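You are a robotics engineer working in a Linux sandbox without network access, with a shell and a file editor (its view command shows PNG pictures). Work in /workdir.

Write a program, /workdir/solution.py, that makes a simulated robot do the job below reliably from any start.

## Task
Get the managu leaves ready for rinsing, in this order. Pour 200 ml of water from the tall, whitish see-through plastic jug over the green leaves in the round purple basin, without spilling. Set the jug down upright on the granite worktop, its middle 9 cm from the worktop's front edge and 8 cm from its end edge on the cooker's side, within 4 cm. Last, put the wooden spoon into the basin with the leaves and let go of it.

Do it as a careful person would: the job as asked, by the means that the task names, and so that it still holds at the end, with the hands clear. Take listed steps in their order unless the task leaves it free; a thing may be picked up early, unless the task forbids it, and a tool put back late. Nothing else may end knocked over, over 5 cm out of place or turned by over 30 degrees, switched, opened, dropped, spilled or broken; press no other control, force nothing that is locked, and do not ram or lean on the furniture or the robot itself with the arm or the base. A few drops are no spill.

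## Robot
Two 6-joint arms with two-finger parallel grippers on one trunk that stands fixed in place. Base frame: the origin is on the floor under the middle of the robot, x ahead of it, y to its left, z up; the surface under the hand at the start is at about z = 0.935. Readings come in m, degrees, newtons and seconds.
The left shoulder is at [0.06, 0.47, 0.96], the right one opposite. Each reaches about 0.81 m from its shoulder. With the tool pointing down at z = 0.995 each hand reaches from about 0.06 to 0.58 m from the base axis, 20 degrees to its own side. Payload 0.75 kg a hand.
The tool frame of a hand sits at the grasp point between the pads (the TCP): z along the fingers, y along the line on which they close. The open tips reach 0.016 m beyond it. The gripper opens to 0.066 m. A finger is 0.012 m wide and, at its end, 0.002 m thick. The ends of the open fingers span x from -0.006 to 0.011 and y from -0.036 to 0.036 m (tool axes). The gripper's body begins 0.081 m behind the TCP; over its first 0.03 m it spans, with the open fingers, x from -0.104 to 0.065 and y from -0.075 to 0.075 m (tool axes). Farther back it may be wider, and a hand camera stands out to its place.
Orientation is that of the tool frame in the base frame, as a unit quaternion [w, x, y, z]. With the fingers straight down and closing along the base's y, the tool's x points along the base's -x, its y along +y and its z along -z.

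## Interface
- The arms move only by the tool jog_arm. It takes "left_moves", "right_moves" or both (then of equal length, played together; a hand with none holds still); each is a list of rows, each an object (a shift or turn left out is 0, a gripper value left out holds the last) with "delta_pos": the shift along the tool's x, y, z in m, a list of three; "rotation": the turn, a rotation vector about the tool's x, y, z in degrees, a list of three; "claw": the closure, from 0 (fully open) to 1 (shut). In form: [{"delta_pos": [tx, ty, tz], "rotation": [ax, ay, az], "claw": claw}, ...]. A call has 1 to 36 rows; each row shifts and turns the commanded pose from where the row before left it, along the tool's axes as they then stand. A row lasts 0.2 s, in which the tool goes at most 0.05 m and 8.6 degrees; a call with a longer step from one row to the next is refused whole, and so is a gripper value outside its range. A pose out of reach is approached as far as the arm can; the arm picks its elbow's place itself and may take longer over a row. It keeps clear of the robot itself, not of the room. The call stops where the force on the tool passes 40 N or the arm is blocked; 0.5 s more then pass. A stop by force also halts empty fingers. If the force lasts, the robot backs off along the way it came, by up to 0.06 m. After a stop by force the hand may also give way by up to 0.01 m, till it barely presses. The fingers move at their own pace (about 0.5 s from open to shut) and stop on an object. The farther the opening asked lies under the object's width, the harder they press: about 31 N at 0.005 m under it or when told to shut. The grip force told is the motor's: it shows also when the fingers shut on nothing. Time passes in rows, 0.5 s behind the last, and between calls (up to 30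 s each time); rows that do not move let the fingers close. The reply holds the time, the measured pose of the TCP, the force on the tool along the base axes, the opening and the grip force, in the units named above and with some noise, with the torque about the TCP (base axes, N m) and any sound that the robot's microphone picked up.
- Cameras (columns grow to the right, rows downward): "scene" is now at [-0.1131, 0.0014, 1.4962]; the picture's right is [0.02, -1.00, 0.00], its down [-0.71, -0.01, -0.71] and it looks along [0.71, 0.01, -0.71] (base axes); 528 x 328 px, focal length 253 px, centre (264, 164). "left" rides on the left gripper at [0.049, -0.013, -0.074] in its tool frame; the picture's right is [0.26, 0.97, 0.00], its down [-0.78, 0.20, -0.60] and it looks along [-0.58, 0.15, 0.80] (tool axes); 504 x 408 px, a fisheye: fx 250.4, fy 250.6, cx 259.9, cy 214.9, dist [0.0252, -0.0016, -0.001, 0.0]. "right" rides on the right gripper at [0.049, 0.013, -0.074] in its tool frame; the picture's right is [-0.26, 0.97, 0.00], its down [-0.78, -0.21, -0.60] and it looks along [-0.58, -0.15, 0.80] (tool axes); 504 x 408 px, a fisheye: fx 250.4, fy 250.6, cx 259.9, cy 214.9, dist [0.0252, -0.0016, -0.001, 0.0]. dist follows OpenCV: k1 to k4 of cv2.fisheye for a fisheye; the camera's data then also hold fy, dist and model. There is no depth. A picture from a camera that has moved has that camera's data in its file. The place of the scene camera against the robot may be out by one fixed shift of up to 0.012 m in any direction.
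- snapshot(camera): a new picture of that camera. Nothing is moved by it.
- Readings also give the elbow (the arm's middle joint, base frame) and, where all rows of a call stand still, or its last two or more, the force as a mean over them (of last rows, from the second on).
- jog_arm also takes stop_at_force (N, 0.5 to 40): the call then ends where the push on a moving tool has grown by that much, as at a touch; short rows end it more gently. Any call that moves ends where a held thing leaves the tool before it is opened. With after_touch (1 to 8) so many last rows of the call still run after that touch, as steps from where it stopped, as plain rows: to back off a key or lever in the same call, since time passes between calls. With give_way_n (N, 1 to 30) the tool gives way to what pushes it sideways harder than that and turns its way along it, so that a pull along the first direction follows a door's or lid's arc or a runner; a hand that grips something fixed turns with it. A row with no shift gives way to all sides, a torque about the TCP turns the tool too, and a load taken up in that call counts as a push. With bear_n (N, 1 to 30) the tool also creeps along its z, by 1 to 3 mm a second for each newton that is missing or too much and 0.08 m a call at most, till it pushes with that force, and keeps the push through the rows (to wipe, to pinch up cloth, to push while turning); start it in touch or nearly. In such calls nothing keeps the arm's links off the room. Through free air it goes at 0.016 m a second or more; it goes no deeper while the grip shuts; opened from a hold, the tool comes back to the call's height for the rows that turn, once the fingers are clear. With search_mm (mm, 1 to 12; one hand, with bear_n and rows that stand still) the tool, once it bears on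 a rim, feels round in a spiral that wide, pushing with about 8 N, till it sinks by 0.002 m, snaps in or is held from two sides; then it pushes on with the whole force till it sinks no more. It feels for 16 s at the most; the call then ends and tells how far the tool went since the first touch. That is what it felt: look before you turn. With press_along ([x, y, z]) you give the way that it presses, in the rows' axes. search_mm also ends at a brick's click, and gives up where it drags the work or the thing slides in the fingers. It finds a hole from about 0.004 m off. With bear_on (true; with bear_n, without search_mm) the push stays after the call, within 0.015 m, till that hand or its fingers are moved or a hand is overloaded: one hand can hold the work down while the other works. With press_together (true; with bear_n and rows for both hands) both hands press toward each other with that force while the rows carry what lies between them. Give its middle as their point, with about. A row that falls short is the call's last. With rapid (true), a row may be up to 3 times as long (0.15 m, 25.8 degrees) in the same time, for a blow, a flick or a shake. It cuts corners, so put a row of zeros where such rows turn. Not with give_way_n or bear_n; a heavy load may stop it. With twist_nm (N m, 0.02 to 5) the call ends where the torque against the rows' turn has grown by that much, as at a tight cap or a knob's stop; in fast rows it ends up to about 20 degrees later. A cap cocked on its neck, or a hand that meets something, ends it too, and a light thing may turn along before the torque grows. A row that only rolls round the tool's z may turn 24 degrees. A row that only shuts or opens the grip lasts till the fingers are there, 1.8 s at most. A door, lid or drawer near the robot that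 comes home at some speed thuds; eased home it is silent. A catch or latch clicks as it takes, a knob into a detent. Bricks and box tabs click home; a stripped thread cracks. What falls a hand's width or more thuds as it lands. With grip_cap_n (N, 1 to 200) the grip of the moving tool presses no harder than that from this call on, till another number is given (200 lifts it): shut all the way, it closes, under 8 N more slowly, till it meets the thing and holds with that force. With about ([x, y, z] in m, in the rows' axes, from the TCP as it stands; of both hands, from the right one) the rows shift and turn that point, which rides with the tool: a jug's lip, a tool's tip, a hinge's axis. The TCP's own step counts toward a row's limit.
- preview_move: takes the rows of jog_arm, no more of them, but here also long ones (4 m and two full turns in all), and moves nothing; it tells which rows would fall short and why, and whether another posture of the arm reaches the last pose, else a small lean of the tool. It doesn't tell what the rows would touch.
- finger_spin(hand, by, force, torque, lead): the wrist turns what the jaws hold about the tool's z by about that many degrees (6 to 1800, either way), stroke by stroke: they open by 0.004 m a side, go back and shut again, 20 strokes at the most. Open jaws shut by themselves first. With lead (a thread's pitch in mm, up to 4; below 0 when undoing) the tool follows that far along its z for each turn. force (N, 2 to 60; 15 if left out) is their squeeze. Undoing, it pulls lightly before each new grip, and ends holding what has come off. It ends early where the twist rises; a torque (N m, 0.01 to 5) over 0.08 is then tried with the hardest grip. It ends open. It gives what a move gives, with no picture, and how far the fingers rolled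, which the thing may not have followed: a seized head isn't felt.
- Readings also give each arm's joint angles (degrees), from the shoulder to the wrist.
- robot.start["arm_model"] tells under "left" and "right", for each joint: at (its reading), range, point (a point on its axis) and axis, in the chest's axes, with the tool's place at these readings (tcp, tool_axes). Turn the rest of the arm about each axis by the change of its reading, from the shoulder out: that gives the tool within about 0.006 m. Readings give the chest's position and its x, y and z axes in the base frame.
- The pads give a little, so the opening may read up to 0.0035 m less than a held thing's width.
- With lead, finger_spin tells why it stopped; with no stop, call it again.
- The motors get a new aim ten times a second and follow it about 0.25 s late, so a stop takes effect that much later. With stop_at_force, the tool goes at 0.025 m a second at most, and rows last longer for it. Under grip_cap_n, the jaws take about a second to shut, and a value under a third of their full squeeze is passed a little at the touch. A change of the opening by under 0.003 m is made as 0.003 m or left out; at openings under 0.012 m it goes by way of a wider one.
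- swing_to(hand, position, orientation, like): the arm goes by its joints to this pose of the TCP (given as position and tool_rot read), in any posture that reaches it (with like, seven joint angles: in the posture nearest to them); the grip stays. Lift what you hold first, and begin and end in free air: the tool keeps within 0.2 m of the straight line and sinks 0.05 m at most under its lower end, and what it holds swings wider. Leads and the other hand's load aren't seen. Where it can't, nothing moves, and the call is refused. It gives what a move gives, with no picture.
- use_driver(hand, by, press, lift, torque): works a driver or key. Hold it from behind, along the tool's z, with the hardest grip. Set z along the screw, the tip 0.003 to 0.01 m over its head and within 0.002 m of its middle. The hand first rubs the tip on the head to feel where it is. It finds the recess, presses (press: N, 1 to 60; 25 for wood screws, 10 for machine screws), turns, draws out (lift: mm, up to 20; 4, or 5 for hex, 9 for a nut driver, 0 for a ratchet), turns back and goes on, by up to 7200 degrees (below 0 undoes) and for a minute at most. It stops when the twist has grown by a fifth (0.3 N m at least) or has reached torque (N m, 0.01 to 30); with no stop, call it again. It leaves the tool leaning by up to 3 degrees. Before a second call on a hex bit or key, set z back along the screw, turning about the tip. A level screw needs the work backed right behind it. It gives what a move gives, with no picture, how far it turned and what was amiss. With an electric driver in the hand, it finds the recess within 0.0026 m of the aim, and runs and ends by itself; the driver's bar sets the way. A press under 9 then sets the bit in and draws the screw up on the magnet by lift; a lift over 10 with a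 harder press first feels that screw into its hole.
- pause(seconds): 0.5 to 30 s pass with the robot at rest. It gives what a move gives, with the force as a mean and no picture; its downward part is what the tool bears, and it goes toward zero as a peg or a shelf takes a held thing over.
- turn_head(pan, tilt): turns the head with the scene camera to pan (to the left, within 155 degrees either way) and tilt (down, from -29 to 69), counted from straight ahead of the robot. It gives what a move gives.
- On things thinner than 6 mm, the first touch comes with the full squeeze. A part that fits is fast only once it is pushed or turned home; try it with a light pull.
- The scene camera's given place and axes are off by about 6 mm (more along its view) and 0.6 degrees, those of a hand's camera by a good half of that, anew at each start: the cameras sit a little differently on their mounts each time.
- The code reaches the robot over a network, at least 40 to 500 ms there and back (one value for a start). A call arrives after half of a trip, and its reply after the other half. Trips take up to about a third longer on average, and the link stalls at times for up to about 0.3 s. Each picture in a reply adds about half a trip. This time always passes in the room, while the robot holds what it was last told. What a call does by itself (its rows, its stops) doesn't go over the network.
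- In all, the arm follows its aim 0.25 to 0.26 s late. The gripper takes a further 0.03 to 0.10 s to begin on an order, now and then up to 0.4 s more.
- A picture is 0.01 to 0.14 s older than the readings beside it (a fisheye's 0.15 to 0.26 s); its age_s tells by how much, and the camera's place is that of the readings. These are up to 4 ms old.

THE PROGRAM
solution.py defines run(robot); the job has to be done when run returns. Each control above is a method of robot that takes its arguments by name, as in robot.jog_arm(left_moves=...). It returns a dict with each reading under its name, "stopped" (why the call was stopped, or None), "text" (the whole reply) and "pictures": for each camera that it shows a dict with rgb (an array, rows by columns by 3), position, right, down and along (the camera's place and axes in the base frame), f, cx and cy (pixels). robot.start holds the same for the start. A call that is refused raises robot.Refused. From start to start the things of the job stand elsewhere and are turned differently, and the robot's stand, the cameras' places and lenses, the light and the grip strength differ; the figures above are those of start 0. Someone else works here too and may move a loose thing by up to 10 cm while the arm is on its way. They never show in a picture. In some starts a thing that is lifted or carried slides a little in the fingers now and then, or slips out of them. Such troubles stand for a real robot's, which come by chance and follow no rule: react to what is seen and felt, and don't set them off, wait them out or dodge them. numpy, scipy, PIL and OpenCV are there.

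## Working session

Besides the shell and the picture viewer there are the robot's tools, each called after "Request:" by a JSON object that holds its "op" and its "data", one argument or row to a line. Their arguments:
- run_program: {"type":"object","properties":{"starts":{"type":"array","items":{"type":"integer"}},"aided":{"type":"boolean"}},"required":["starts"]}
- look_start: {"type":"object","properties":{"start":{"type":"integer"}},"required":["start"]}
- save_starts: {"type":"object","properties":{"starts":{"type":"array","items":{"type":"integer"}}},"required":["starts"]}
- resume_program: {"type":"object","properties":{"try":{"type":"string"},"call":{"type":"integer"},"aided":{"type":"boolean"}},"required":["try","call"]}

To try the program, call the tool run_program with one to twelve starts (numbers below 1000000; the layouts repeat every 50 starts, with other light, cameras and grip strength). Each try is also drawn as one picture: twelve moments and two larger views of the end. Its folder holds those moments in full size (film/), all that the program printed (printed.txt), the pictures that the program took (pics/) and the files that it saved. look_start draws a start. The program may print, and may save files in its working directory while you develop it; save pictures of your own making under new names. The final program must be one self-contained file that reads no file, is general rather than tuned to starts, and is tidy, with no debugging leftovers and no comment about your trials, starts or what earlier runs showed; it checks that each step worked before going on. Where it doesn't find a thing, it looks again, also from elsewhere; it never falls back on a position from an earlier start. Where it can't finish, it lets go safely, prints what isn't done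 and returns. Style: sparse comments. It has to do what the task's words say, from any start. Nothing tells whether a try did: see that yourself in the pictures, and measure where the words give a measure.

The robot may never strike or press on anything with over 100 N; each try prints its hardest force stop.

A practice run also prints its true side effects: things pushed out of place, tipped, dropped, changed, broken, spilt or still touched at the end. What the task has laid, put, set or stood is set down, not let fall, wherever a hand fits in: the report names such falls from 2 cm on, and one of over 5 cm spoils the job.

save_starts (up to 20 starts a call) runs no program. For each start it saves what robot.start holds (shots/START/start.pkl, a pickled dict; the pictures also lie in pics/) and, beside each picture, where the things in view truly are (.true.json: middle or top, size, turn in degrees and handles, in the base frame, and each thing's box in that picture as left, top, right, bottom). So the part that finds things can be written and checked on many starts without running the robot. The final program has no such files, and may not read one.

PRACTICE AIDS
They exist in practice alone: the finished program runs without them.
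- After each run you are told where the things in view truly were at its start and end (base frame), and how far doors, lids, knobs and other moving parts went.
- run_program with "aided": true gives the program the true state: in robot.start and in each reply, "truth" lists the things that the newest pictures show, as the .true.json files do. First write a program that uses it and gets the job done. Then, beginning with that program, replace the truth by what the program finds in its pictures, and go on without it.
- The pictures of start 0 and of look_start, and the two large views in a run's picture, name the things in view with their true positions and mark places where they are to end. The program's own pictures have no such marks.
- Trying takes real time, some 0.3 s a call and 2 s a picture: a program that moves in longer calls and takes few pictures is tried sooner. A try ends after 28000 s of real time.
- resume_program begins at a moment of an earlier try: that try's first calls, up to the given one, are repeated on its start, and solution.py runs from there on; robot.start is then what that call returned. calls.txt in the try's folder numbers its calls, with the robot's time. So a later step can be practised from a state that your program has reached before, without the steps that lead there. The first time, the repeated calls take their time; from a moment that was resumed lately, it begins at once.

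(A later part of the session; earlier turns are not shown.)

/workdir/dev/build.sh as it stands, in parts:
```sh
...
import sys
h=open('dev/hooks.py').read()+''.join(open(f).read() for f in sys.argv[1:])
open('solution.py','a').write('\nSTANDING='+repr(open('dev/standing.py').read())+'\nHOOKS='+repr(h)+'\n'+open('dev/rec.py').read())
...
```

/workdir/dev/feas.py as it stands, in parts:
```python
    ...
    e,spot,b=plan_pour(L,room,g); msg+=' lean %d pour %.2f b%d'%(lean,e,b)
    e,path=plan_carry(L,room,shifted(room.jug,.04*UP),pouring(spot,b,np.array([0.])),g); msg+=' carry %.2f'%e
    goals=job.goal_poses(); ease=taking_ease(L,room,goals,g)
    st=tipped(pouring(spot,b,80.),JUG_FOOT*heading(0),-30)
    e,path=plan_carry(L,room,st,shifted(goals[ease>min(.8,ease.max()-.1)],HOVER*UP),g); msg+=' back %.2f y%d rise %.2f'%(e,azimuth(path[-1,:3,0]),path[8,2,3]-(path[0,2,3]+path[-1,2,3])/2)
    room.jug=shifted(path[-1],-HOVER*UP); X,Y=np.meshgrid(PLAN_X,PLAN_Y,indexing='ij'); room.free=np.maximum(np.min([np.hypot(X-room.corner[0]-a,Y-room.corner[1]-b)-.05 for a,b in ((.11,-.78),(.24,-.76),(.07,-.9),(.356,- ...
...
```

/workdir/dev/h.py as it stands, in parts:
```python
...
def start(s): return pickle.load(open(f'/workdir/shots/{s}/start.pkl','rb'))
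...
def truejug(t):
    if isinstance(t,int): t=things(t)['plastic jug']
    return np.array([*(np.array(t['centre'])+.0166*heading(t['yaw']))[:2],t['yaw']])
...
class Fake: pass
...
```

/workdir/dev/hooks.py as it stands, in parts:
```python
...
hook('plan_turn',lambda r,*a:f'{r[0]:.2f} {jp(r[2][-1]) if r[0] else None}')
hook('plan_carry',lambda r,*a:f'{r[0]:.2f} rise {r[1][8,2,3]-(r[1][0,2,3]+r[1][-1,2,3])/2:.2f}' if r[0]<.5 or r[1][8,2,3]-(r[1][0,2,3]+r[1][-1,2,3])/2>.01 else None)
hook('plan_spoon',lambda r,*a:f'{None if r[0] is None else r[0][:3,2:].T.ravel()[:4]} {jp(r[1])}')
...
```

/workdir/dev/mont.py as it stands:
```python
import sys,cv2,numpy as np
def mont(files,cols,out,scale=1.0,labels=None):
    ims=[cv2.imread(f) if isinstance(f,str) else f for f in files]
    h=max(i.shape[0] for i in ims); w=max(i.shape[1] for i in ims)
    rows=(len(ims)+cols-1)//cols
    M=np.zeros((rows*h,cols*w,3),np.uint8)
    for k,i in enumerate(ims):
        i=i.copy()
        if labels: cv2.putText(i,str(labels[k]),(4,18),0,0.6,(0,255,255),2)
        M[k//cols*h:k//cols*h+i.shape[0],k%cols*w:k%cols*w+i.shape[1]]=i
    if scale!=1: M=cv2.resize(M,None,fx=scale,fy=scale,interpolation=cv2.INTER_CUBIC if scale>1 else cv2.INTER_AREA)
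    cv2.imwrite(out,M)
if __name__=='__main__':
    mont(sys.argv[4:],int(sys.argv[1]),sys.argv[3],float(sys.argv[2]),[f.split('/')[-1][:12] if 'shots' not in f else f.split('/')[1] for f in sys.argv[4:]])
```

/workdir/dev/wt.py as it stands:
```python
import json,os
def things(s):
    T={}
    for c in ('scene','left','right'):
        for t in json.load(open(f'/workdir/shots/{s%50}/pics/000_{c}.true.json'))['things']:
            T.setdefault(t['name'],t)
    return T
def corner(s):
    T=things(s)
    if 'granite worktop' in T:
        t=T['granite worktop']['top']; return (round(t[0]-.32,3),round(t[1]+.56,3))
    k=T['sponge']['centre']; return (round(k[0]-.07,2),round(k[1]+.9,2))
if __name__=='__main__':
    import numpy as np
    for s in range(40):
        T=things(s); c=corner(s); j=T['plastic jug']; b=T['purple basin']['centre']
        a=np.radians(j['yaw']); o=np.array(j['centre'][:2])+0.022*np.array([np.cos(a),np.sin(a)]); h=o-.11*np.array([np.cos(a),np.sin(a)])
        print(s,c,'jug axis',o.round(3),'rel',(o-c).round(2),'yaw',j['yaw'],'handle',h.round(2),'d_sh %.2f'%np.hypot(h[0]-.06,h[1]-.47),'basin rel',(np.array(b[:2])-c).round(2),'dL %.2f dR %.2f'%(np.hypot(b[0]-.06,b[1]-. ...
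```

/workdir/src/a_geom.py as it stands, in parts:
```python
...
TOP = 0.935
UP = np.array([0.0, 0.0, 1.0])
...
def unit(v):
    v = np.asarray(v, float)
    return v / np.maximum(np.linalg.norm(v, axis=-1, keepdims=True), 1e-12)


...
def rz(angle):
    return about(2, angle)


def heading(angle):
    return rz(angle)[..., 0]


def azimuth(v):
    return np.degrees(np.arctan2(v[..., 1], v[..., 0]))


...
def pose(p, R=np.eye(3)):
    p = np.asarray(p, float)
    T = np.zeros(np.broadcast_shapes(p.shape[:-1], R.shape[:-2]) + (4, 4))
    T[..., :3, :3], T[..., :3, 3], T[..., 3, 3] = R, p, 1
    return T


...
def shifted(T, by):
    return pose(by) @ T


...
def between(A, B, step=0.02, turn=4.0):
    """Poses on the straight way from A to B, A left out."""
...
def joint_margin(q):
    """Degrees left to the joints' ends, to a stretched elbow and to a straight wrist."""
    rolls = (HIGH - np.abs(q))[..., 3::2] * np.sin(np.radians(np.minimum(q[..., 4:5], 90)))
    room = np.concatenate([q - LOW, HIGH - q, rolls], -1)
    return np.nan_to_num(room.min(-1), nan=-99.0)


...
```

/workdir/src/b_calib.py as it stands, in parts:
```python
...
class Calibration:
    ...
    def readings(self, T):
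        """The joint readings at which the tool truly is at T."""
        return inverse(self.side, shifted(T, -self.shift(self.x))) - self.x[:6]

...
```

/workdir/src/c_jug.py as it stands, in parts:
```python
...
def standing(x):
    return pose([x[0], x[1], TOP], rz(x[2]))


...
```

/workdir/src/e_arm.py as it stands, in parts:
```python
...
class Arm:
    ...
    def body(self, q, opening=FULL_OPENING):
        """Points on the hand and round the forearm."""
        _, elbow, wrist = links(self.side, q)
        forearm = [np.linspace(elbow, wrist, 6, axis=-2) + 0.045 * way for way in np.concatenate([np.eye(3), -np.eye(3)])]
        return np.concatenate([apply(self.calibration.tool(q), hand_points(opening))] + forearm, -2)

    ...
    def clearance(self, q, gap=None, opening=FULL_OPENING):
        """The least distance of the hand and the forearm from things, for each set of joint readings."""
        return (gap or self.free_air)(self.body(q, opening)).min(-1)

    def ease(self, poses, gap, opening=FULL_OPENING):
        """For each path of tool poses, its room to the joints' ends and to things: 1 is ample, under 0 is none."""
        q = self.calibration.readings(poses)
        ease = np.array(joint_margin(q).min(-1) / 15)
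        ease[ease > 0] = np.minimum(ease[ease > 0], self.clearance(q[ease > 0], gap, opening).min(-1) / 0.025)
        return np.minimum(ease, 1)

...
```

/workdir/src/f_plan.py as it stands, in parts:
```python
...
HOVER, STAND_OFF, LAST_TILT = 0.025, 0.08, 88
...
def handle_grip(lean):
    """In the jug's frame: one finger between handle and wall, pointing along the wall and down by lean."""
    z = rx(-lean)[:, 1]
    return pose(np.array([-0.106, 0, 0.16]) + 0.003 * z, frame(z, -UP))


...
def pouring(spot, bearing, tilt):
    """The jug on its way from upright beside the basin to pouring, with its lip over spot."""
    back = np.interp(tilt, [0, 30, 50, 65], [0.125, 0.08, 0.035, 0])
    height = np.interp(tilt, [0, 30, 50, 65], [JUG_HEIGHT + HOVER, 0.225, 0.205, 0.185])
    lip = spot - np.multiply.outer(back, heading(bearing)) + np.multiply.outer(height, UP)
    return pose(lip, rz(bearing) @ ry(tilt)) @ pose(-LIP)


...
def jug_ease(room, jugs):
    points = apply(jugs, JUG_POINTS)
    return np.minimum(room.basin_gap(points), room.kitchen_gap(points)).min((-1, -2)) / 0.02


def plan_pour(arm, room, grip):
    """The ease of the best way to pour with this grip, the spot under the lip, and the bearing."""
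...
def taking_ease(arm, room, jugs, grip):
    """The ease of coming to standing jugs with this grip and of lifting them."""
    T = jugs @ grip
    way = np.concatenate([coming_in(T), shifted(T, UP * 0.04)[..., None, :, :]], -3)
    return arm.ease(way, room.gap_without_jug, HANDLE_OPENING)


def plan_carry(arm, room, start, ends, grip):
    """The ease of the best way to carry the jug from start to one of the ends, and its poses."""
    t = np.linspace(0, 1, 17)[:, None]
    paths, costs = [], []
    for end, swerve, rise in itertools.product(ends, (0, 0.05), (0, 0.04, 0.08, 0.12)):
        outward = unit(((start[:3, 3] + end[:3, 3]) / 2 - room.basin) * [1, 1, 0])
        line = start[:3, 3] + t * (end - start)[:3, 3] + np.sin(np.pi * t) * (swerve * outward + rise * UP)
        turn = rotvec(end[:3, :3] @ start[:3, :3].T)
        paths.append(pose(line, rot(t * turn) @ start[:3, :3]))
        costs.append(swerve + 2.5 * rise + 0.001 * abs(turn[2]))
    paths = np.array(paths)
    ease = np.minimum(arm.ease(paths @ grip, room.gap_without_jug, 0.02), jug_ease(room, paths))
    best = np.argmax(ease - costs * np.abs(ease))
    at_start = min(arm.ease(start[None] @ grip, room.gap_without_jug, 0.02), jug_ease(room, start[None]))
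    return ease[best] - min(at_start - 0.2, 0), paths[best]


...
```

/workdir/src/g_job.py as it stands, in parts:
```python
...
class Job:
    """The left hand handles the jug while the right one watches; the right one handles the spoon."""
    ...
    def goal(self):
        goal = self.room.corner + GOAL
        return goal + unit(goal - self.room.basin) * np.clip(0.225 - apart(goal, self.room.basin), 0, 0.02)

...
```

```bash
cd /workdir; free -m; cat /sys/fs/cgroup/memory.max 2>/dev/null; ps aux --sort=-rss | head -5; cat > dev/t.py <<'E'
exec(open('/workdir/dev/h.py').read())
for s,lean in ((9,8),(1,0)):
    r=Fake(); r.start=start(s); job=Job(r); room=job.room; T=things(s); L=job.left
    room.corner=np.array([*corner(s),TOP]); room.basin=np.array([*T['purple basin']['centre'][:2],TOP]); room.jug=standing(truejug(s)); room.jug_doubt=0
    g=handle_grip(lean); e,spot,b=plan_pour(L,room,g)
    print(room.jug[:3,3],room.basin,room.corner,pouring(spot,b,0.)[:3,3])
    e,path=plan_carry(L,room,shifted(room.jug,.04*UP),pouring(spot,b,np.array([0.])),g)
    q=L.calibration.readings(path@g)
    for k in range(17): print(path[k,:3,3],azimuth(path[k,:3,0]).round(),q[k].round(),joint_margin(q[k]).round(),L.clearance(q[k],room.gap_without_jug,.02).round(3),jug_ease(room,path[k][None]).round(2))
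E
python3 dev/t.py
```

```text
               total        used        free      shared  buff/cache   available
Mem:            3984         228        3856          13          48        3756
Swap:              0           0           0
USER       PID %CPU %MEM    VSZ   RSS TTY      STAT START   TIME COMMAND
root         1  0.2  0.3  65648 13244 ?        S<Ll 04:15   0:30 /process_api --firecracker-init --addr 0.0.0.0:2024 --max-ws-buffer-size 32768 --block-local-connections --log-vsock-port 5002 --control-vsock-port 5001 --listen-vsock-port 2024 --tcp-readiness-only --auth-required
agent     3793  0.0  0.1   7112  4236 ?        R    07:20   0:00 ps aux --sort=-rss
agent      444  0.0  0.0   6056  3548 ?        Ss   04:15   0:00 bash /dev/fd/3
[0.4727 0.2392 0.935 ] [ 0.423 -0.049  0.935] [0.29  0.33  0.935] [0.4642 0.1846 0.96  ]
[0.4727 0.2392 0.975 ] -124.0 [   6.   -6.  115.  110.   29. -117.] 21.0 0.081 4.65
[0.4739 0.2454 0.9741] -123.0 [   6.   -6.  116.  111.   29. -118.] 21.0 0.08 4.69
[0.4749 0.2513 0.9731] -121.0 [   5.   -7.  117.  113.   28. -119.] 20.0 0.079 5.04
[0.4759 0.2564 0.9722] -120.0 [   5.   -8.  118.  114.   27. -121.] 19.0 0.078 5.14
[0.4767 0.2604 0.9713] -118.0 [   5.   -8.  119.  116.   26. -122.] 18.0 0.077 5.03
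[0.4772 0.2631 0.9703] -116.0 [   5.   -9.  120.  119.   25. -125.] 17.0 0.076 5.09
[0.4774 0.2643 0.9694] -115.0 [   5.  -10.  121.  122.   23. -127.] 15.0 0.075 5.19
[0.4774 0.2636 0.9684] -114.0 [   6.  -11.  122.  127.   21. -131.] 13.0 0.074 5.2
[0.477  0.2612 0.9675] -112.0 [   8.  -11.  123.  133.   19. -137.] 11.0 0.073 5.13
[0.4763 0.2568 0.9666] -110.0 [  10.  -12.  124.  141.   17. -144.] 9.0 0.072 4.96
[0.4753 0.2506 0.9656] -109.0 [  12.  -12.  125.  153.   16. -155.] 5.0 0.071 4.71
[0.474  0.2426 0.9647] -107.0 [  15.  -13.  125.  168.   15. -169.] 1.0 0.071 4.72
[0.4724 0.2331 0.9637] -106.0 [  18.  -13.  126. -173.   15.  174.] 0.0 0.07 4.62
[0.4706 0.2222 0.9628] -104.0 [  21.  -13.  126. -155.   16.  157.] 5.0 0.069 4.06
[0.4685 0.2103 0.9619] -103.0 [  25.  -13.  126. -141.   19.  144.] 10.0 0.068 3.45
[0.4664 0.1976 0.9609] -102.0 [  29.  -12.  125. -130.   22.  134.] 14.0 0.067 2.81
[0.4642 0.1846 0.96  ] -100.0 [  33.  -12.  125. -122.   26.  128.] 18.0 0.066 2.15
[0.4224 0.1948 0.935 ] [ 0.425 -0.081  0.935] [0.29  0.33  0.935] [0.4662 0.1526 0.96  ]
[0.4224 0.1948 0.975 ] -176.0 [   9.   23.   83.   93.   78. -106.] 47.0 0.072 4.1
[0.4259 0.2019 0.9975] -171.0 [   7.   19.   84.   94.   74. -104.] 51.0 0.088 4.51
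[0.4294 0.2086 1.019 ] -166.0 [   6.   15.   86.   94.   71. -101.] 55.0 0.102 4.86
[0.4327 0.2146 1.0389] -162.0 [  5.  11.  87.  94.  67. -99.] 59.0 0.116 5.28
[0.4361 0.2195 1.0561] -157.0 [  4.   8.  89.  93.  63. -97.] 55.0 0.128 5.5
[0.4393 0.2231 1.0701] -152.0 [  4.   5.  90.  93.  59. -95.] 51.0 0.14 5.75
[0.4423 0.2251 1.0802] -148.0 [  3.   1.  92.  93.  54. -94.] 46.0 0.149 5.56
[0.4453 0.2253 1.0861] -143.0 [  4.  -1.  94.  93.  49. -94.] 41.0 0.156 5.61
[0.4481 0.2236 1.0875] -138.0 [  5.  -4.  97.  93.  43. -95.] 35.0 0.162 5.39
[0.4508 0.22   1.0843] -133.0 [  7.  -7. 101.  95.  37. -97.] 29.0 0.165 5.19
[0.4533 0.2145 1.0765] -128.0 [   9.   -9.  105.  100.   30. -101.] 22.0 0.165 5.02
[0.4557 0.2073 1.0645] -124.0 [  13.  -11.  109.  110.   22. -111.] 14.0 0.161 4.88
[0.4579 0.1984 1.0486] -119.0 [  17.  -12.  113.  131.   16. -133.] 8.0 0.146 4.51
[0.4601 0.1882 1.0295] -114.0 [  22.  -12.  117.  169.   15. -170.] 1.0 0.126 4.0
[0.4622 0.177  1.0078] -110.0 [  27.  -11.  121. -159.   20.  160.] 5.0 0.105 3.44
[0.4642 0.165  0.9843] -105.0 [  32.   -9.  123. -142.   29.  146.] 14.0 0.081 2.76
[0.4662 0.1526 0.96  ] -100.0 [  38.   -6.  125. -132.   39.  140.] 22.0 0.057 2.15
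```

```bash
cd /workdir; python3 - <<'E'
import re
def sub(f,a,b):
    s=open(f).read(); assert s.count(a)==1,(f,a,s.count(a)); open(f,'w').write(s.replace(a,b))
sub('src/e_arm.py','''        return (gap or self.free_air)(self.body(q, opening)).min(-1)
''','''        batches = np.array_split(q.reshape(-1, 6), 1 + q.size // 6000)
        return np.concatenate([(gap or self.free_air)(self.body(b, opening)).min(-1) for b in batches]).reshape(q.shape[:-1])
''')
sub('src/e_arm.py','''        ease = np.array(joint_margin(q).min(-1) / 15)
''','''        ease = np.array(joint_margin(q).min(-1) / 15 - 2 * np.any(np.abs(np.diff(q, axis=-2)) > 90, (-1, -2)))
''')
sub('src/f_plan.py','''    t = np.linspace(0, 1, 17)[:, None]
    paths, costs = [], []
    for end, swerve, rise in itertools.product(ends, (0, 0.05), (0, 0.04, 0.08, 0.12)):
        outward = unit(((start[:3, 3] + end[:3, 3]) / 2 - room.basin) * [1, 1, 0])
        line = start[:3, 3] + t * (end - start)[:3, 3] + np.sin(np.pi * t) * (swerve * outward + rise * UP)
''','''    phase = np.linspace(0, np.pi, 21)[:, None]
    t, arch = (1 - np.cos(phase)) / 2, np.minimum(1.2 * np.sin(phase), 1)
    paths, costs = [], []
    for end, swerve, rise in itertools.product(ends, (0, 0.05), np.arange(0, 0.21, 0.04)):
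        outward = unit(((start[:3, 3] + end[:3, 3]) / 2 - room.basin) * [1, 1, 0])
        line = start[:3, 3] + t * (end - start)[:3, 3] + arch * (swerve * outward + rise * UP)
''')
sub('src/f_plan.py','swerve + 2.5 * rise','swerve + 2 * rise')
s=open('dev/feas.py').read()
s=s.replace("msg+=' carry %.2f'%e","msg+=' carry %.2f r%.2f'%(e,path[10,2,3]-(path[0,2,3]+path[-1,2,3])/2)").replace("path[8,2,3]","path[10,2,3]")
open('dev/feas.py','w').write(s)
s=open('dev/hooks.py').read().replace('r[1][8,2,3]','r[1][10,2,3]'); open('dev/hooks.py','w').write(s)
E
timeout 560 python3 dev/feas.py 1 1
```

```text
0 yaw -86 w 0.79/0.95 lean 8 pour 0.95 b-84 carry 0.85 r0.00 back 1.00 y-70 rise 0.00 | spoon 0.00 -30 0  3s
1 yaw -176 w 1.00/1.00 lean 0 pour 1.00 b-100 carry 0.12 r0.20 back 1.00 y-80 rise 0.00 | spoon -0.10 0 0  6s
2 yaw -11 w -0.78/1.00 TURN 0.91 to -51 w 1.00 lean 8 pour 1.00 b-100 carry 1.00 r0.00 back 1.00 y-70 rise 0.00 | spoon -0.10 0 0  5s
3 yaw 157 w -6.60/1.00 TURN 0.95 to 157 w 1.00 lean 8 pour 1.00 b-100 carry 0.56 r0.16 back 1.00 y-100 rise 0.00 | spoon 0.04 0 14  6s
4 yaw 10 w -1.78/0.97 TURN 0.87 to -40 w 0.97 lean 8 pour 0.97 b-92 carry 1.00 r0.00 back 1.00 y-160 rise 0.00 | spoon 0.02 0 0  4s
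5 yaw -19 w 0.72/0.95 lean 16 pour 0.95 b-84 carry 1.00 r0.00 back 1.00 y-80 rise 0.00 | spoon 0.02 -30 0  2s
6 yaw -89 w 0.80/0.95 lean 8 pour 0.95 b-84 carry 0.92 r0.00 back 1.00 y-80 rise 0.00 | spoon -0.12 40 0  2s
7 yaw 11 w -6.60/0.85 TURN 0.69 to -39 w 0.85 lean 0 pour 0.85 b-100 carry 1.00 r0.00 back 1.00 y-80 rise 0.00 | spoon -0.10 -10 0  6s
8 yaw 81 w -6.60/0.95 TURN 0.67 to -179 w 0.95 lean 8 pour 0.95 b-84 carry 0.06 r0.12 back 1.00 y-80 rise 0.00 | spoon 0.02 0 14 SHIFT -29 2s
9 yaw -124 w 1.00/1.00 lean 8 pour 1.00 b-100 carry 0.89 r0.20 back 1.00 y-80 rise 0.00 | spoon 0.02 -10 0  5s
10 yaw 9 w -1.04/1.00 TURN 0.90 to -41 w 1.00 lean 8 pour 0.97 b-92 carry 1.00 r0.00 back 1.00 y-70 rise 0.00 | spoon 0.04 0 0  5s
11 yaw -72 w 0.97/0.97 lean 8 pour 0.97 b-92 carry 1.00 r0.00 back 1.00 y-80 rise 0.00 | spoon 0.00 -30 0  2s
12 yaw -89 w 0.57/0.95 lean 16 pour 0.92 b-76 carry 0.78 r0.00 back 1.00 y-80 rise 0.00 | spoon -0.08 -10 0 SHIFT -14 3s
13 yaw 176 w -6.60/0.97 TURN 0.92 to 176 w 0.97 lean 8 pour 0.97 b-92 carry 0.25 r0.16 back 1.00 y-70 rise 0.00 | spoon -0.14 40 0  5s
14 yaw -136 w 0.97/0.97 lean 0 pour 0.97 b-108 carry 0.27 r0.20 back 1.00 y-100 rise 0.00 | spoon 0.02 0 0  7s
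15 yaw 0 w -1.22/0.97 TURN 0.89 to -40 w 0.97 lean 8 pour 0.97 b-92 carry 1.00 r0.00 back 1.00 y-80 rise 0.00 | spoon -0.13 29 0  3s
16 yaw -120 w 0.97/0.97 lean 8 pour 0.97 b-92 carry 0.94 r0.20 back 1.00 y-70 rise 0.00 | spoon -0.10 -19 -14  5s
17 yaw -83 w 0.73/0.73 lean 0 pour 0.73 b-100 carry 1.00 r0.00 back 1.00 y-90 rise 0.00 | spoon -0.00 0 0  5s
18 yaw -172 w 0.97/0.97 lean 8 pour 0.97 b-92 carry 0.49 r0.20 back 1.00 y-70 rise 0.00 | spoon 0.00 -30 0  3s
19 yaw 180 w 0.93/0.97 lean 0 pour 0.95 b-84 carry -1.79 r0.08 back 1.00 y-80 rise 0.00 | spoon -0.13 29 0  2s
20 yaw 168 w -6.60/0.91 TURN 0.87 to 178 w 0.91 lean 0 pour 0.91 b-84 carry -2.03 r0.00 back 1.00 y-80 rise 0.00 | spoon -0.01 -39 0  2s
21 yaw -169 w 0.97/1.00 lean 0 pour 0.97 b-92 carry -0.10 r0.16 back 1.00 y-70 rise 0.00 | spoon -0.01 29 0  4s
22 yaw -108 w 0.92/0.95 lean 8 pour 0.92 b-76 carry 1.00 r0.20 back 1.00 y-59 rise 0.00 | spoon 0.02 0 0 SHIFT -14 1s
23 yaw 20 w -6.60/0.97 TURN 0.83 to -50 w 0.97 lean 0 pour 0.97 b-92 carry 1.00 r0.00 back 1.00 y-90 rise 0.00 | spoon -0.11 29 0  4s
24 yaw 90 w -1.38/1.00 TURN 0.85 to 160 w 1.00 lean 8 pour 1.00 b-100 carry 0.30 r0.20 back 1.00 y-80 rise 0.00 | spoon 0.02 -10 0  5s
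25 yaw -53 w 0.97/0.97 lean 8 pour 0.97 b-92 carry 1.00 r0.00 back 1.00 y-70 rise 0.00 | spoon 0.01 29 0  3s
26 yaw -170 w 0.97/0.97 lean 8 pour 0.97 b-92 carry 0.42 r0.16 back 1.00 y-70 rise 0.00 | spoon 0.00 -30 0  3s
27 yaw -175 w 0.88/0.88 lean 8 pour 0.80 b-108 carry 0.37 r0.20 back 1.00 y-110 rise 0.00 | spoon -0.01 20 0  6s
28 yaw 17 w -6.60/0.97 TURN 0.74 to -43 w 0.97 lean 8 pour 0.97 b-92 carry 1.00 r0.00 back 1.00 y-90 rise 0.00 | spoon 0.02 -19 0  3s
29 yaw -1 w -0.97/0.95 TURN 0.88 to -31 w 0.95 lean 8 pour 0.95 b-84 carry 1.00 r0.00 back 1.00 y-80 rise 0.00 | spoon 0.02 -19 0  3s
30 yaw -81 w 0.61/0.61 lean 0 pour 0.61 b-100 carry 1.00 r0.00 back 1.00 y-80 rise 0.00 | spoon -0.10 -10 0  5s
31 yaw -93 w 0.62/1.00 lean 8 pour 0.89 b-100 carry 0.89 r0.00 back 1.00 y-90 rise 0.00 | spoon 0.00 -19 0  4s
32 yaw 180 w 0.97/0.97 lean 8 pour 0.97 b-92 carry -0.23 r0.12 back 1.00 y-90 rise 0.00 | spoon -0.13 29 0  3s
33 yaw -100 w 0.85/0.85 lean 0 pour 0.85 b-100 carry 1.00 r0.00 back 1.00 y-90 rise 0.00 | spoon 0.02 0 -14  5s
34 yaw -172 w 0.97/0.97 lean 8 pour 0.97 b-92 carry 1.00 r0.20 back 1.00 y-80 rise 0.00 | spoon 0.04 -10 0  4s
35 yaw -171 w 0.95/0.95 lean 8 pour 0.95 b-84 carry 0.51 r0.20 back 1.00 y-59 rise 0.00 | spoon -0.05 9 0 SHIFT -14 2s
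36 yaw 6 w -1.48/0.95 TURN 0.84 to -44 w 0.95 lean 8 pour 0.95 b-84 carry 1.00 r0.00 back 1.00 y-70 rise 0.00 | spoon -0.01 -39 0  3s
37 yaw 97 w -6.60/0.97 TURN 0.77 to 157 w 0.97 lean 0 pour 0.97 b-92 carry -2.65 r0.00 back 1.00 y-70 rise 0.00 | spoon 0.00 40 0  3s
38 yaw 1 w -0.96/0.97 TURN 0.91 to -39 w 0.97 lean 8 pour 0.97 b-92 carry 1.00 r0.00 back 1.00 y-59 rise 0.00 | spoon 0.04 -19 0  4s
39 yaw -109 w 0.51/0.95 TURN 0.84 to -119 w 0.95 lean 8 pour 0.90 b-92 carry 0.56 r0.20 back 1.00 y-80 rise 0.00 | spoon 0.02 -30 0  2s
```

```bash
cd /workdir; cat > dev/t.py <<'E'
exec(open('/workdir/dev/h.py').read())
d=start(0)
import pprint; pprint.pprint(d['arm_model']['left'],width=200)
print(d['text'][:1500])
for run in sorted(glob.glob('runs/015*')):
    print(run); print(open(run+'/printed.txt').read()[-1500:])
E
python3 dev/t.py
```

```text
{'at': [0.12, -19.37, 0.0, 90.77, -0.11, 108.76, 0.11],
 'axis': [[0.0, 0.0, -1.0], [0.0021, 1.0, 0.0], [0.0, 0.0, 0.0], [0.0021, 1.0, 0.0], [-0.9478, 0.002, -0.3189], [0.0015, 1.0, 0.0018], [0.0029, -0.0018, 1.0]],
 'point': [[0.06, 0.47, -0.0481], [0.06, 0.47, 0.0], [0.06, 0.47, 0.0], [0.0167, 0.4701, 0.3028], [0.2062, 0.4697, 0.3665], [0.301, 0.4695, 0.3984], [0.3007, 0.4697, 0.2937]],
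 'range': [[-175.0, 175.0], [-104.0, 70.0], [0.0, 0.0], [2.0, 178.0], [-175.0, 175.0], [-105.0, 126.0], [-175.0, 175.0]],
 'slides': [False, False, False, False, False, False, False],
 'tcp': [0.3005, 0.4698, 0.1987],
 'tool_axes': [[-1.0, -0.0011, 0.0021], [-0.0011, 1.0, 0.0018], [-0.0021, 0.0018, -1.0]]}
clock: 0.0
left_position: [0.3006, 0.4697, 1.1588]
left_tool_rot: [-0.001, -0.001, 1.0, 0.001]
left_ft_force: [-0.4, 0.2, -2.0]
left_ft_torque: [0.03, 0.04, 0.01]
left_opening: 0.0659
left_grasp_force: 0.0
left_joint angles: [0.1, -19.4, 0.0, 90.8, -0.1, 108.8, 0.1]
left_elbow: [0.0169, 0.4701, 1.263]
right_position: [0.3002, -0.4702, 1.1582]
right_tool_rot: [-0.003, -0.001, 1.0, -0.001]
right_ft_force: [0.5, -0.3, 0.3]
right_ft_torque: [-0.02, -0.05, -0.05]
right_opening: 0.0659
right_grasp_force: 0.0
right_joint angles: [0.0, -19.3, 0.0, 90.8, -0.1, 108.9, -0.1]
right_elbow: [0.017, -0.47, 1.2632]
chest position: [0.0001, -0.0001, 0.9599]
chest axes: [[1.0, 0.0, 0.0], [0.0, 1.0, 0.0], [0.0, 0.0, 1.0]]
head pan, tilt: [0.9, 45.1]
runs/015_start1
[1 0] find_basin err [-0.027  0.002]
[24 46] find_jug (0.4192 0.1963 0.9397 y-176.0 t0.1) n6 true(0.422 0.195 0.935 y-176 t0)
[24 46] standing water 384.418
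[25 46] find_corner [0.286 0.346 0.935]
[25 46] calibrate L [-0.  -0.3 -0.   1.7  1.  -0.3] R [ 0.   0.2  0.1  0.6  4.  -3.8]
[27 50] find_basin err [-0.001  0.002]
[48 74] grip left 0.0123
[50 77] find_held (0.4271 0.1982 0.9490 y-176.8 t2.4) expected (0.4231 0.2016 0.9504 y-176.5 t1.6) true(0.430 0.197 0.943 y-176 t1)
[52 80] find_basin err None
[53 80] find_basin err [-0.027  0.001]
[53 80] plan_carry 0.05 (0.4393 0.1540 0.9600 y-100.0 t0.0)
Traceback (most recent call last):
  File "solution.py", line 885, in jog
    return self.note(self.robot.jog_arm(**{self.side + "_moves": rows}, **options))
                     ~~~~~~~~~~~~~~~~~~^^^^^^^^^^^^^^^^^^^^^^^^^^^^^^^^^^^^^^^^^^^
  File "solution.py", line 1542, in f
    d=getattr(s.r,name)(**kw); s.log.append((name,kw,d)); s.see(d); return d
Refused: row 21 steps farther than a row can; nothing moved
Refused: row 21 steps farther than a row can; nothing moved
[53 80] end cpu 12.052

runs/015_start2
 365.631
[56 121] find_basin err [ 0.003 -0.   ]
[80 158] grip left 0.0125
[82 161] find_held (0.4014 0.2824 0.9645 y-55.0 t6.2) expected (0.4067 0.2771 0.9635 y-52.0 t3.5) true(0.404 0.281 0.952 y-53 t5)
[84 165] find_basin err [ 0.003 -0.   ]
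[150 314] tilts [ 1 17 38 52 59 65 67 68 69 71 72 73 74 75 77 78 80 77 73 67 60 41  2] onset 70.623 end 79.357
[153 323] find_held (0.3937 0.2935 0.9602 y-66.9 t2.0) expected (0.3838 0.2948 0.9558 y-69.9 t0.7) true(0.387 0.300 0.952 y-70 t2)
[155 327] find_held (0.3884 0.2901 0.9549 y-69.6 t1.4) expected (0.3873 0.2971 0.9481 y-69.6 t0.2) true(0.384 0.301 0.945 y-72 t0)
[157 331] find_held (0.3876 0.2991 0.9411 y-70.1 t0.8) expected (0.3931 0.2953 0.9453 y-70.2 t2.8) true(0.383 0.306 0.933 y-74 t1)
[166 353] find_jug (0.3856 0.2995 0.9376 y-73.1 t0.2) n3 true(0.384 0.303 0.935 y-74 t0)
[166 353] standing water 138.089
[170 369] find_spoon (0.4500 -0.2460 0.9410 y180.0 t0.0) true [[0.45, -0.25, 0.943], 180.0]
[170 369] find_spoon (0.4500 -0.2460 0.9410 y180.0 t0.0) true [[0.45, -0.25, 0.943], 180.0]
[177 386] find_spoon (0.4520 -0.2560 0.9410 y180.0 t0.0) true [[0.45, -0.25, 0.943], 180.0]
[177 386] find_spoon (0.4520 -0.2560 0.9410 y180.0 t0.0) true [[0.45, -0.25, 0.943], 180.0]
[179 395] find_basin err [-0.002 -0.01 ]
[179 395] plan_spoon 0.63 [-0.174  0.    -0.985 -0.122 -0.     0.01 ] None
[184 420] find_spoon (0.4500 -0.2560 0.9410 y180.0 t0.0) true [[0.45, -0.25, 0.943], 180.0]
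[188 429] grip right 0.0114
[198 461] end cpu 43.431

runs/015_start7
[0.001 0.002]
[135 229] tilts [ 3 18 39 51 60 65 69 70 71 73 74 75 77 78 79 81 80 73 69 60 41  1] onset 71.912 end 81.243
[138 237] find_held (0.4417 0.2512 0.9532 y-79.6 t0.1) expected (0.4374 0.2551 0.9490 y-79.6 t1.3) true(0.439 0.256 0.948 y-79 t1)
[140 239] find_held (0.4368 0.2563 0.9487 y-79.8 t1.3) expected (0.4366 0.2578 0.9459 y-79.6 t0.3) true(0.435 0.261 0.941 y-79 t1)
[142 243] find_held (0.4387 0.2580 0.9415 y-81.0 t2.2) expected (0.4385 0.2566 0.9435 y-80.5 t1.9) true(0.435 0.266 0.931 y-80 t3)
[151 264] find_jug (0.4382 0.2572 0.9364 y147.3 t0.2) n2 true(0.436 0.260 0.935 y-80 t0)
[151 264] standing water 121.190
[153 269] find_jug (0.4381 0.2573 0.9364 y-79.1 t0.2) n2 true(0.436 0.260 0.935 y-80 t0)
[153 269] standing water 120.550
[155 276] find_jug (0.4380 0.2580 0.9365 y-79.5 t0.3) n5 true(0.436 0.260 0.935 y-80 t0)
[155 276] standing water 120.550
[159 288] find_spoon (0.4960 -0.3020 0.9410 y180.0 t0.0) true [[0.5, -0.3, 0.943], 180.0]
[159 288] find_spoon (0.4960 -0.3020 0.9410 y180.0 t0.0) true [[0.5, -0.3, 0.943], 180.0]
[166 303] find_spoon (0.5000 -0.3040 0.9410 y179.0 t0.0) true [[0.5, -0.3, 0.943], 180.0]
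[166 303] find_spoon (0.5000 -0.3040 0.9410 y179.0 t0.0) true [[0.5, -0.3, 0.943], 180.0]
[168 310] find_basin err [ 0.001 -0.01 ]
[168 310] plan_spoon 0.75 [-0.174  0.    -0.985 -0.122 -0.     0.01 ] None
[175 336] find_spoon (0.4980 -0.3040 0.9410 y179.0 t0.0) true [[0.5, -0.3, 0.943], 180.0]
[179 343] grip right 0.0109
[186 364] end cpu 52.086

runs/015_start9
[1 0] find_basin err [-0.015  0.003]
[24 47] find_jug (0.4768 0.2378 0.9385 y133.5 t0.2) n6 true(0.473 0.239 0.935 y-124 t0)
[24 47] standing water None
[25 47] find_corner [0.298 0.334 0.935]
[25 47] calibrate L [ 0.  -0.   0.1 -3.5 -1.1 -3.1] R [-0.1  0.   0.1 -1.1  1.5 -0.8]
[25 47] plan_turn 0.91 (0.4480 0.2540 0.9600 y163.5 t0.0)
[35 61] grip left 0.0038
[48 85] find_jug (0.4486 0.2506 0.9393 y-95.2 t0.2) n3 true(0.445 0.252 0.935 y-96 t0)
[48 85] standing water 299.235
[51 89] find_basin err [-0.001  0.001]
[65 105] grip left 0.0127
[67 108] find_held (0.4509 0.2618 0.9483 y-95.0 t3.5) expected (0.4482 0.2564 0.9545 y-95.0 t3.0) true(0.449 0.258 0.943 y-96 t3)
[69 113] find_basin err [0.002 0.004]
[139 238] tilts [ 1 19 39 52 59 67 71 72 73 74 75 77 78 79 81 82 83 85 81 77 71 60 41 14] onset 73.301 end 83.513
[139 238] plan_carry -0.42 (0.3840 0.2471 0.9600 y-120.0 t0.0)
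Traceback (most recent call last):
  File "solution.py", line 1578, in run
    try: _run(REC)
         ~~~~^^^^^
  File "<string>", line 63, in _r
  File "solution.py", line 1429, in set_jug_down
    hover = self.carry(shifted(goals[ease > min(0.8, ease.max() - 0.1)], HOVER * UP))
  File "solution.py", line 1376, in carry
    raise Trouble("there is no free way for the jug")
<run_path>.Trouble: there is no free way for the jug
<run_path>.Trouble: there is no free way for the jug
[139 238] end cpu 16.331
```

```bash
cd /workdir; cat > dev/t.py <<'E'
exec(open('/workdir/dev/h.py').read())
for s in (1,3,8,9,13,14,16,18,19,20,21,22,24,26,27,32,34,35,37,39):
    r=Fake(); r.start=start(s); job=Job(r); room=job.room; T=things(s); L=job.left
    room.corner=np.array([*corner(s),TOP]); room.basin=np.array([*T['purple basin']['centre'][:2],TOP])
    g=handle_grip(8); out=[]
    for bearing in range(-180,-109,10):
        best=(-9,)
        for short,aside in itertools.product((.035,.06),(-.02,0,.02,.04)):
            spot = room.basin - short * heading(bearing) - aside * heading(bearing + 90)
            jugs = pouring(spot, bearing, np.linspace(0, LAST_TILT, 12)); q=L.calibration.readings(jugs@g)
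            a,b=L.ease(jugs @ g, room.gap_without_jug, 0.02), jug_ease(room, jugs)
            best=max(best,(min(a,b),float(a),b,q[0,3]))
        out.append('%d: %.1f/%.1f%s'%(bearing,best[1],min(best[2],1),'+' if best[3]>0 else '-'))
    print(s,(room.basin-room.corner)[:2].round(2),room.basin[:2].round(2),' '.join(out))
E
python3 dev/t.py
```

```text
1 [ 0.14 -0.41] [ 0.42 -0.08] -180: -6.6/-5.9- -170: -6.6/-5.4- -160: -6.6/-4.6- -150: -0.0/-3.1+ -140: 0.2/-1.4+ -130: 0.0/0.2+ -120: -0.4/-0.4+ -110: 0.5/1.0-
3 [ 0.1  -0.36] [ 0.39 -0.08] -180: -6.6/-4.9- -170: -6.6/-4.1- -160: -6.6/-2.5- -150: 0.4/-0.8+ -140: 0.1/0.6+ -130: 0.1/0.3+ -120: -2.2/1.0+ -110: 0.7/1.0-
8 [ 0.18 -0.33] [0.52 0.05] -180: -6.6/-6.2- -170: -6.6/-4.1- -160: -6.6/-2.0- -150: -6.6/-0.2- -140: -6.6/0.5- -130: 0.4/0.3+ -120: 0.3/0.5+ -110: -0.1/1.0+
9 [ 0.13 -0.38] [ 0.42 -0.05] -180: -6.6/-5.9- -170: -6.6/-5.1- -160: -6.6/-3.7- -150: 0.5/-2.1+ -140: 0.2/-0.5+ -130: 0.1/0.5+ -120: -0.2/0.5+ -110: 0.2/1.0-
13 [ 0.11 -0.39] [ 0.4  -0.01] -180: -6.6/-4.9- -170: -6.6/-4.7- -160: -6.6/-3.7- -150: 0.4/-2.0+ -140: -0.0/-0.3+ -130: -0.0/-0.0+ -120: -0.2/0.9+ -110: -2.1/1.0+
14 [ 0.13 -0.36] [ 0.37 -0.13] -180: -6.6/-5.7- -170: -6.6/-4.6- -160: -6.6/-2.9- -150: 0.5/-1.2+ -140: 0.2/0.3+ -130: -0.1/0.3+ -120: 0.1/1.0- -110: 1.0/1.0-
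16 [ 0.15 -0.4 ] [ 0.44 -0.02] -180: -6.6/-5.9- -170: -6.6/-5.6- -160: -6.6/-4.5- -150: 0.5/-3.1+ -140: 0.1/-1.5+ -130: -0.0/-0.0+ -120: -0.2/0.2+ -110: -2.0/1.0+
18 [ 0.18 -0.33] [0.42 0.05] -180: -6.6/-6.2- -170: -6.6/-4.1- -160: -6.6/-2.0- -150: 0.5/-0.2+ -140: 0.2/0.5+ -130: 0.0/0.0+ -120: -0.1/0.5+ -110: -2.3/1.0+
19 [ 0.15 -0.33] [0.49 0.  ] -180: -6.6/-5.6- -170: -6.6/-3.9- -160: -6.6/-1.8- -150: -6.6/-0.2- -140: 0.5/0.9+ -130: 0.4/0.9+ -120: 0.2/1.0+ -110: -2.3/1.0+
20 [ 0.11 -0.35] [ 0.55 -0.02] -180: -6.6/-4.9- -170: -6.6/-4.1- -160: -6.6/-2.4- -150: -6.6/-0.8- -140: -6.6/0.8- -130: 0.7/1.0+ -120: 0.6/1.0+ -110: -0.2/1.0+
21 [ 0.11 -0.35] [ 0.4  -0.02] -180: -6.6/-4.9- -170: -6.6/-4.1- -160: -6.6/-2.5- -150: 0.4/-0.9+ -140: 0.1/0.1+ -130: 0.1/0.2+ -120: -0.3/1.0+ -110: -0.2/1.0-
22 [ 0.18 -0.33] [0.47 0.1 ] -180: -6.6/-6.2- -170: -6.6/-4.1- -160: -6.6/-2.0- -150: -6.6/-0.2- -140: 0.5/0.5+ -130: 0.1/0.3+ -120: -0.0/0.3+ -110: -0.2/1.0+
24 [ 0.16 -0.34] [ 0.4  -0.01] -180: -6.6/-6.0- -170: -6.6/-4.5- -160: -6.6/-2.5- -150: 0.6/-0.7+ -140: 0.0/0.4+ -130: -0.0/-0.0+ -120: -0.2/0.8+ -110: -2.0/1.0+
26 [ 0.18 -0.33] [0.42 0.05] -180: -6.6/-6.2- -170: -6.6/-4.1- -160: -6.6/-2.0- -150: 0.5/-0.2+ -140: 0.2/0.5+ -130: 0.0/0.0+ -120: -0.1/0.5+ -110: -2.3/1.0+
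27 [ 0.18 -0.33] [ 0.42 -0.1 ] -180: -6.6/-6.2- -170: -6.6/-4.1- -160: -6.6/-2.0- -150: -6.6/-0.2- -140: 0.3/0.5+ -130: 0.3/0.3+ -120: -2.2/1.0+ -110: 0.7/1.0-
32 [ 0.15 -0.33] [0.49 0.  ] -180: -6.6/-5.6- -170: -6.6/-3.7- -160: -6.6/-1.7- -150: -6.6/-0.0- -140: 0.5/0.9+ -130: 0.4/0.9+ -120: 0.2/1.0+ -110: -2.3/1.0+
34 [ 0.18 -0.33] [ 0.42 -0.  ] -180: -6.6/-6.2- -170: -6.6/-4.1- -160: -6.6/-2.0- -150: 0.2/-0.2+ -140: 0.1/0.1+ -130: 0.1/0.0+ -120: -0.2/0.5+ -110: -2.2/1.0+
35 [ 0.18 -0.33] [0.47 0.1 ] -180: -6.6/-6.2- -170: -6.6/-4.1- -160: -6.6/-2.0- -150: -6.6/-0.2- -140: 0.5/0.5+ -130: 0.1/0.3+ -120: -0.0/0.3+ -110: -0.2/1.0+
37 [ 0.16 -0.33] [0.45 0.  ] -180: -6.6/-5.6- -170: -6.6/-3.8- -160: -6.6/-1.7- -150: -6.6/-0.1- -140: 0.3/0.4+ -130: 0.2/0.3+ -120: -0.0/1.0+ -110: -2.2/1.0+
39 [ 0.15 -0.38] [0.54 0.  ] -180: -6.6/-6.0- -170: -6.6/-5.2- -160: -6.6/-3.8- -150: -6.6/-2.1- -140: -6.6/-0.6- -130: 0.4/0.7+ -120: 0.4/0.8+ -110: -0.2/1.0+
```

```bash
cd /workdir; cat > dev/t.py <<'E'
exec(open('/workdir/dev/h.py').read())
for s,yaw in ((1,-176),(9,-124),(19,180),(20,178),(37,157),(32,180),(21,-169),(8,-179)):
    r=Fake(); r.start=start(s); job=Job(r); room=job.room; T=things(s); L=job.left
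    room.corner=np.array([*corner(s),TOP]); room.basin=np.array([*T['purple basin']['centre'][:2],TOP]); room.jug=standing([*truejug(s)[:2],yaw]) if s not in(20,37,8) else pose(job.goal()+[.06,0,0],rz(yaw))
    for lean in (0,8,16):
        g=handle_grip(lean); e,spot,b=plan_pour(L,room,g); end=pouring(spot,b,0.); out=[]
        for rise in (0,.04,.08,.12,.16,.2):
            P=between(shifted(room.jug,(rise+.025)*UP),shifted(end,rise*UP),.005,1); q=L.calibration.readings(P@g)
            k=np.argmin(q[:,4]); out.append('%3.0f'%(q[k,4]*np.sign(np.cos(np.radians(q[k,3])))))
        print(s,lean,'take %.2f pour %.2f'%(taking_ease(L,room,room.jug[None],g)[0],e),' '.join(out))
E
python3 dev/t.py
```

```text
1 0 take 1.00 pour 1.00 -29 -21 -13  -5   3  10
1 8 take 1.00 pour 0.88 -15  -7   1   8  16  24
1 16 take 1.00 pour 0.61  -2   6  14  22  29 nan
9 0 take 1.00 pour 1.00 -29 -21 -13  -5   3  11
9 8 take 1.00 pour 1.00 -15  -7   1   8  16  24
9 16 take 1.00 pour 0.87  -2   6  14  22  29  37
19 0 take 1.00 pour 0.97 -29 -21 -13 nan nan nan
19 8 take 0.69 pour 0.97 -15  -7 nan nan nan nan
19 16 take -0.58 pour 0.85  -2 nan nan nan nan nan
20 0 take -6.60 pour 0.85 nan nan nan nan nan nan
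20 8 take -6.60 pour 0.64 nan nan nan nan nan nan
20 16 take -6.60 pour 0.75 nan nan nan nan nan nan
37 0 take 0.24 pour 0.97 -29 -20 nan nan nan nan
37 8 take -6.60 pour 0.97 -15  -7 nan nan nan nan
37 16 take -6.60 pour 0.97  -2 nan nan nan nan nan
32 0 take 1.00 pour 0.97 -29 -21 -13 nan nan nan
32 8 take 0.69 pour 0.97 -15  -7 nan nan nan nan
32 16 take -0.58 pour 0.85  -2 nan nan nan nan nan
21 0 take 1.00 pour 1.00 -29 -21 -12 nan nan nan
21 8 take 1.00 pour 1.00 -15  -7   1 nan nan nan
21 16 take 0.82 pour 0.97  -2   7 nan nan nan nan
8 0 take 1.00 pour 0.95 -29 -21 -12  -5 nan nan
8 8 take 1.00 pour 0.95 -15  -7   1 nan nan nan
8 16 take 1.00 pour 0.83  -2   7 nan nan nan nan
```

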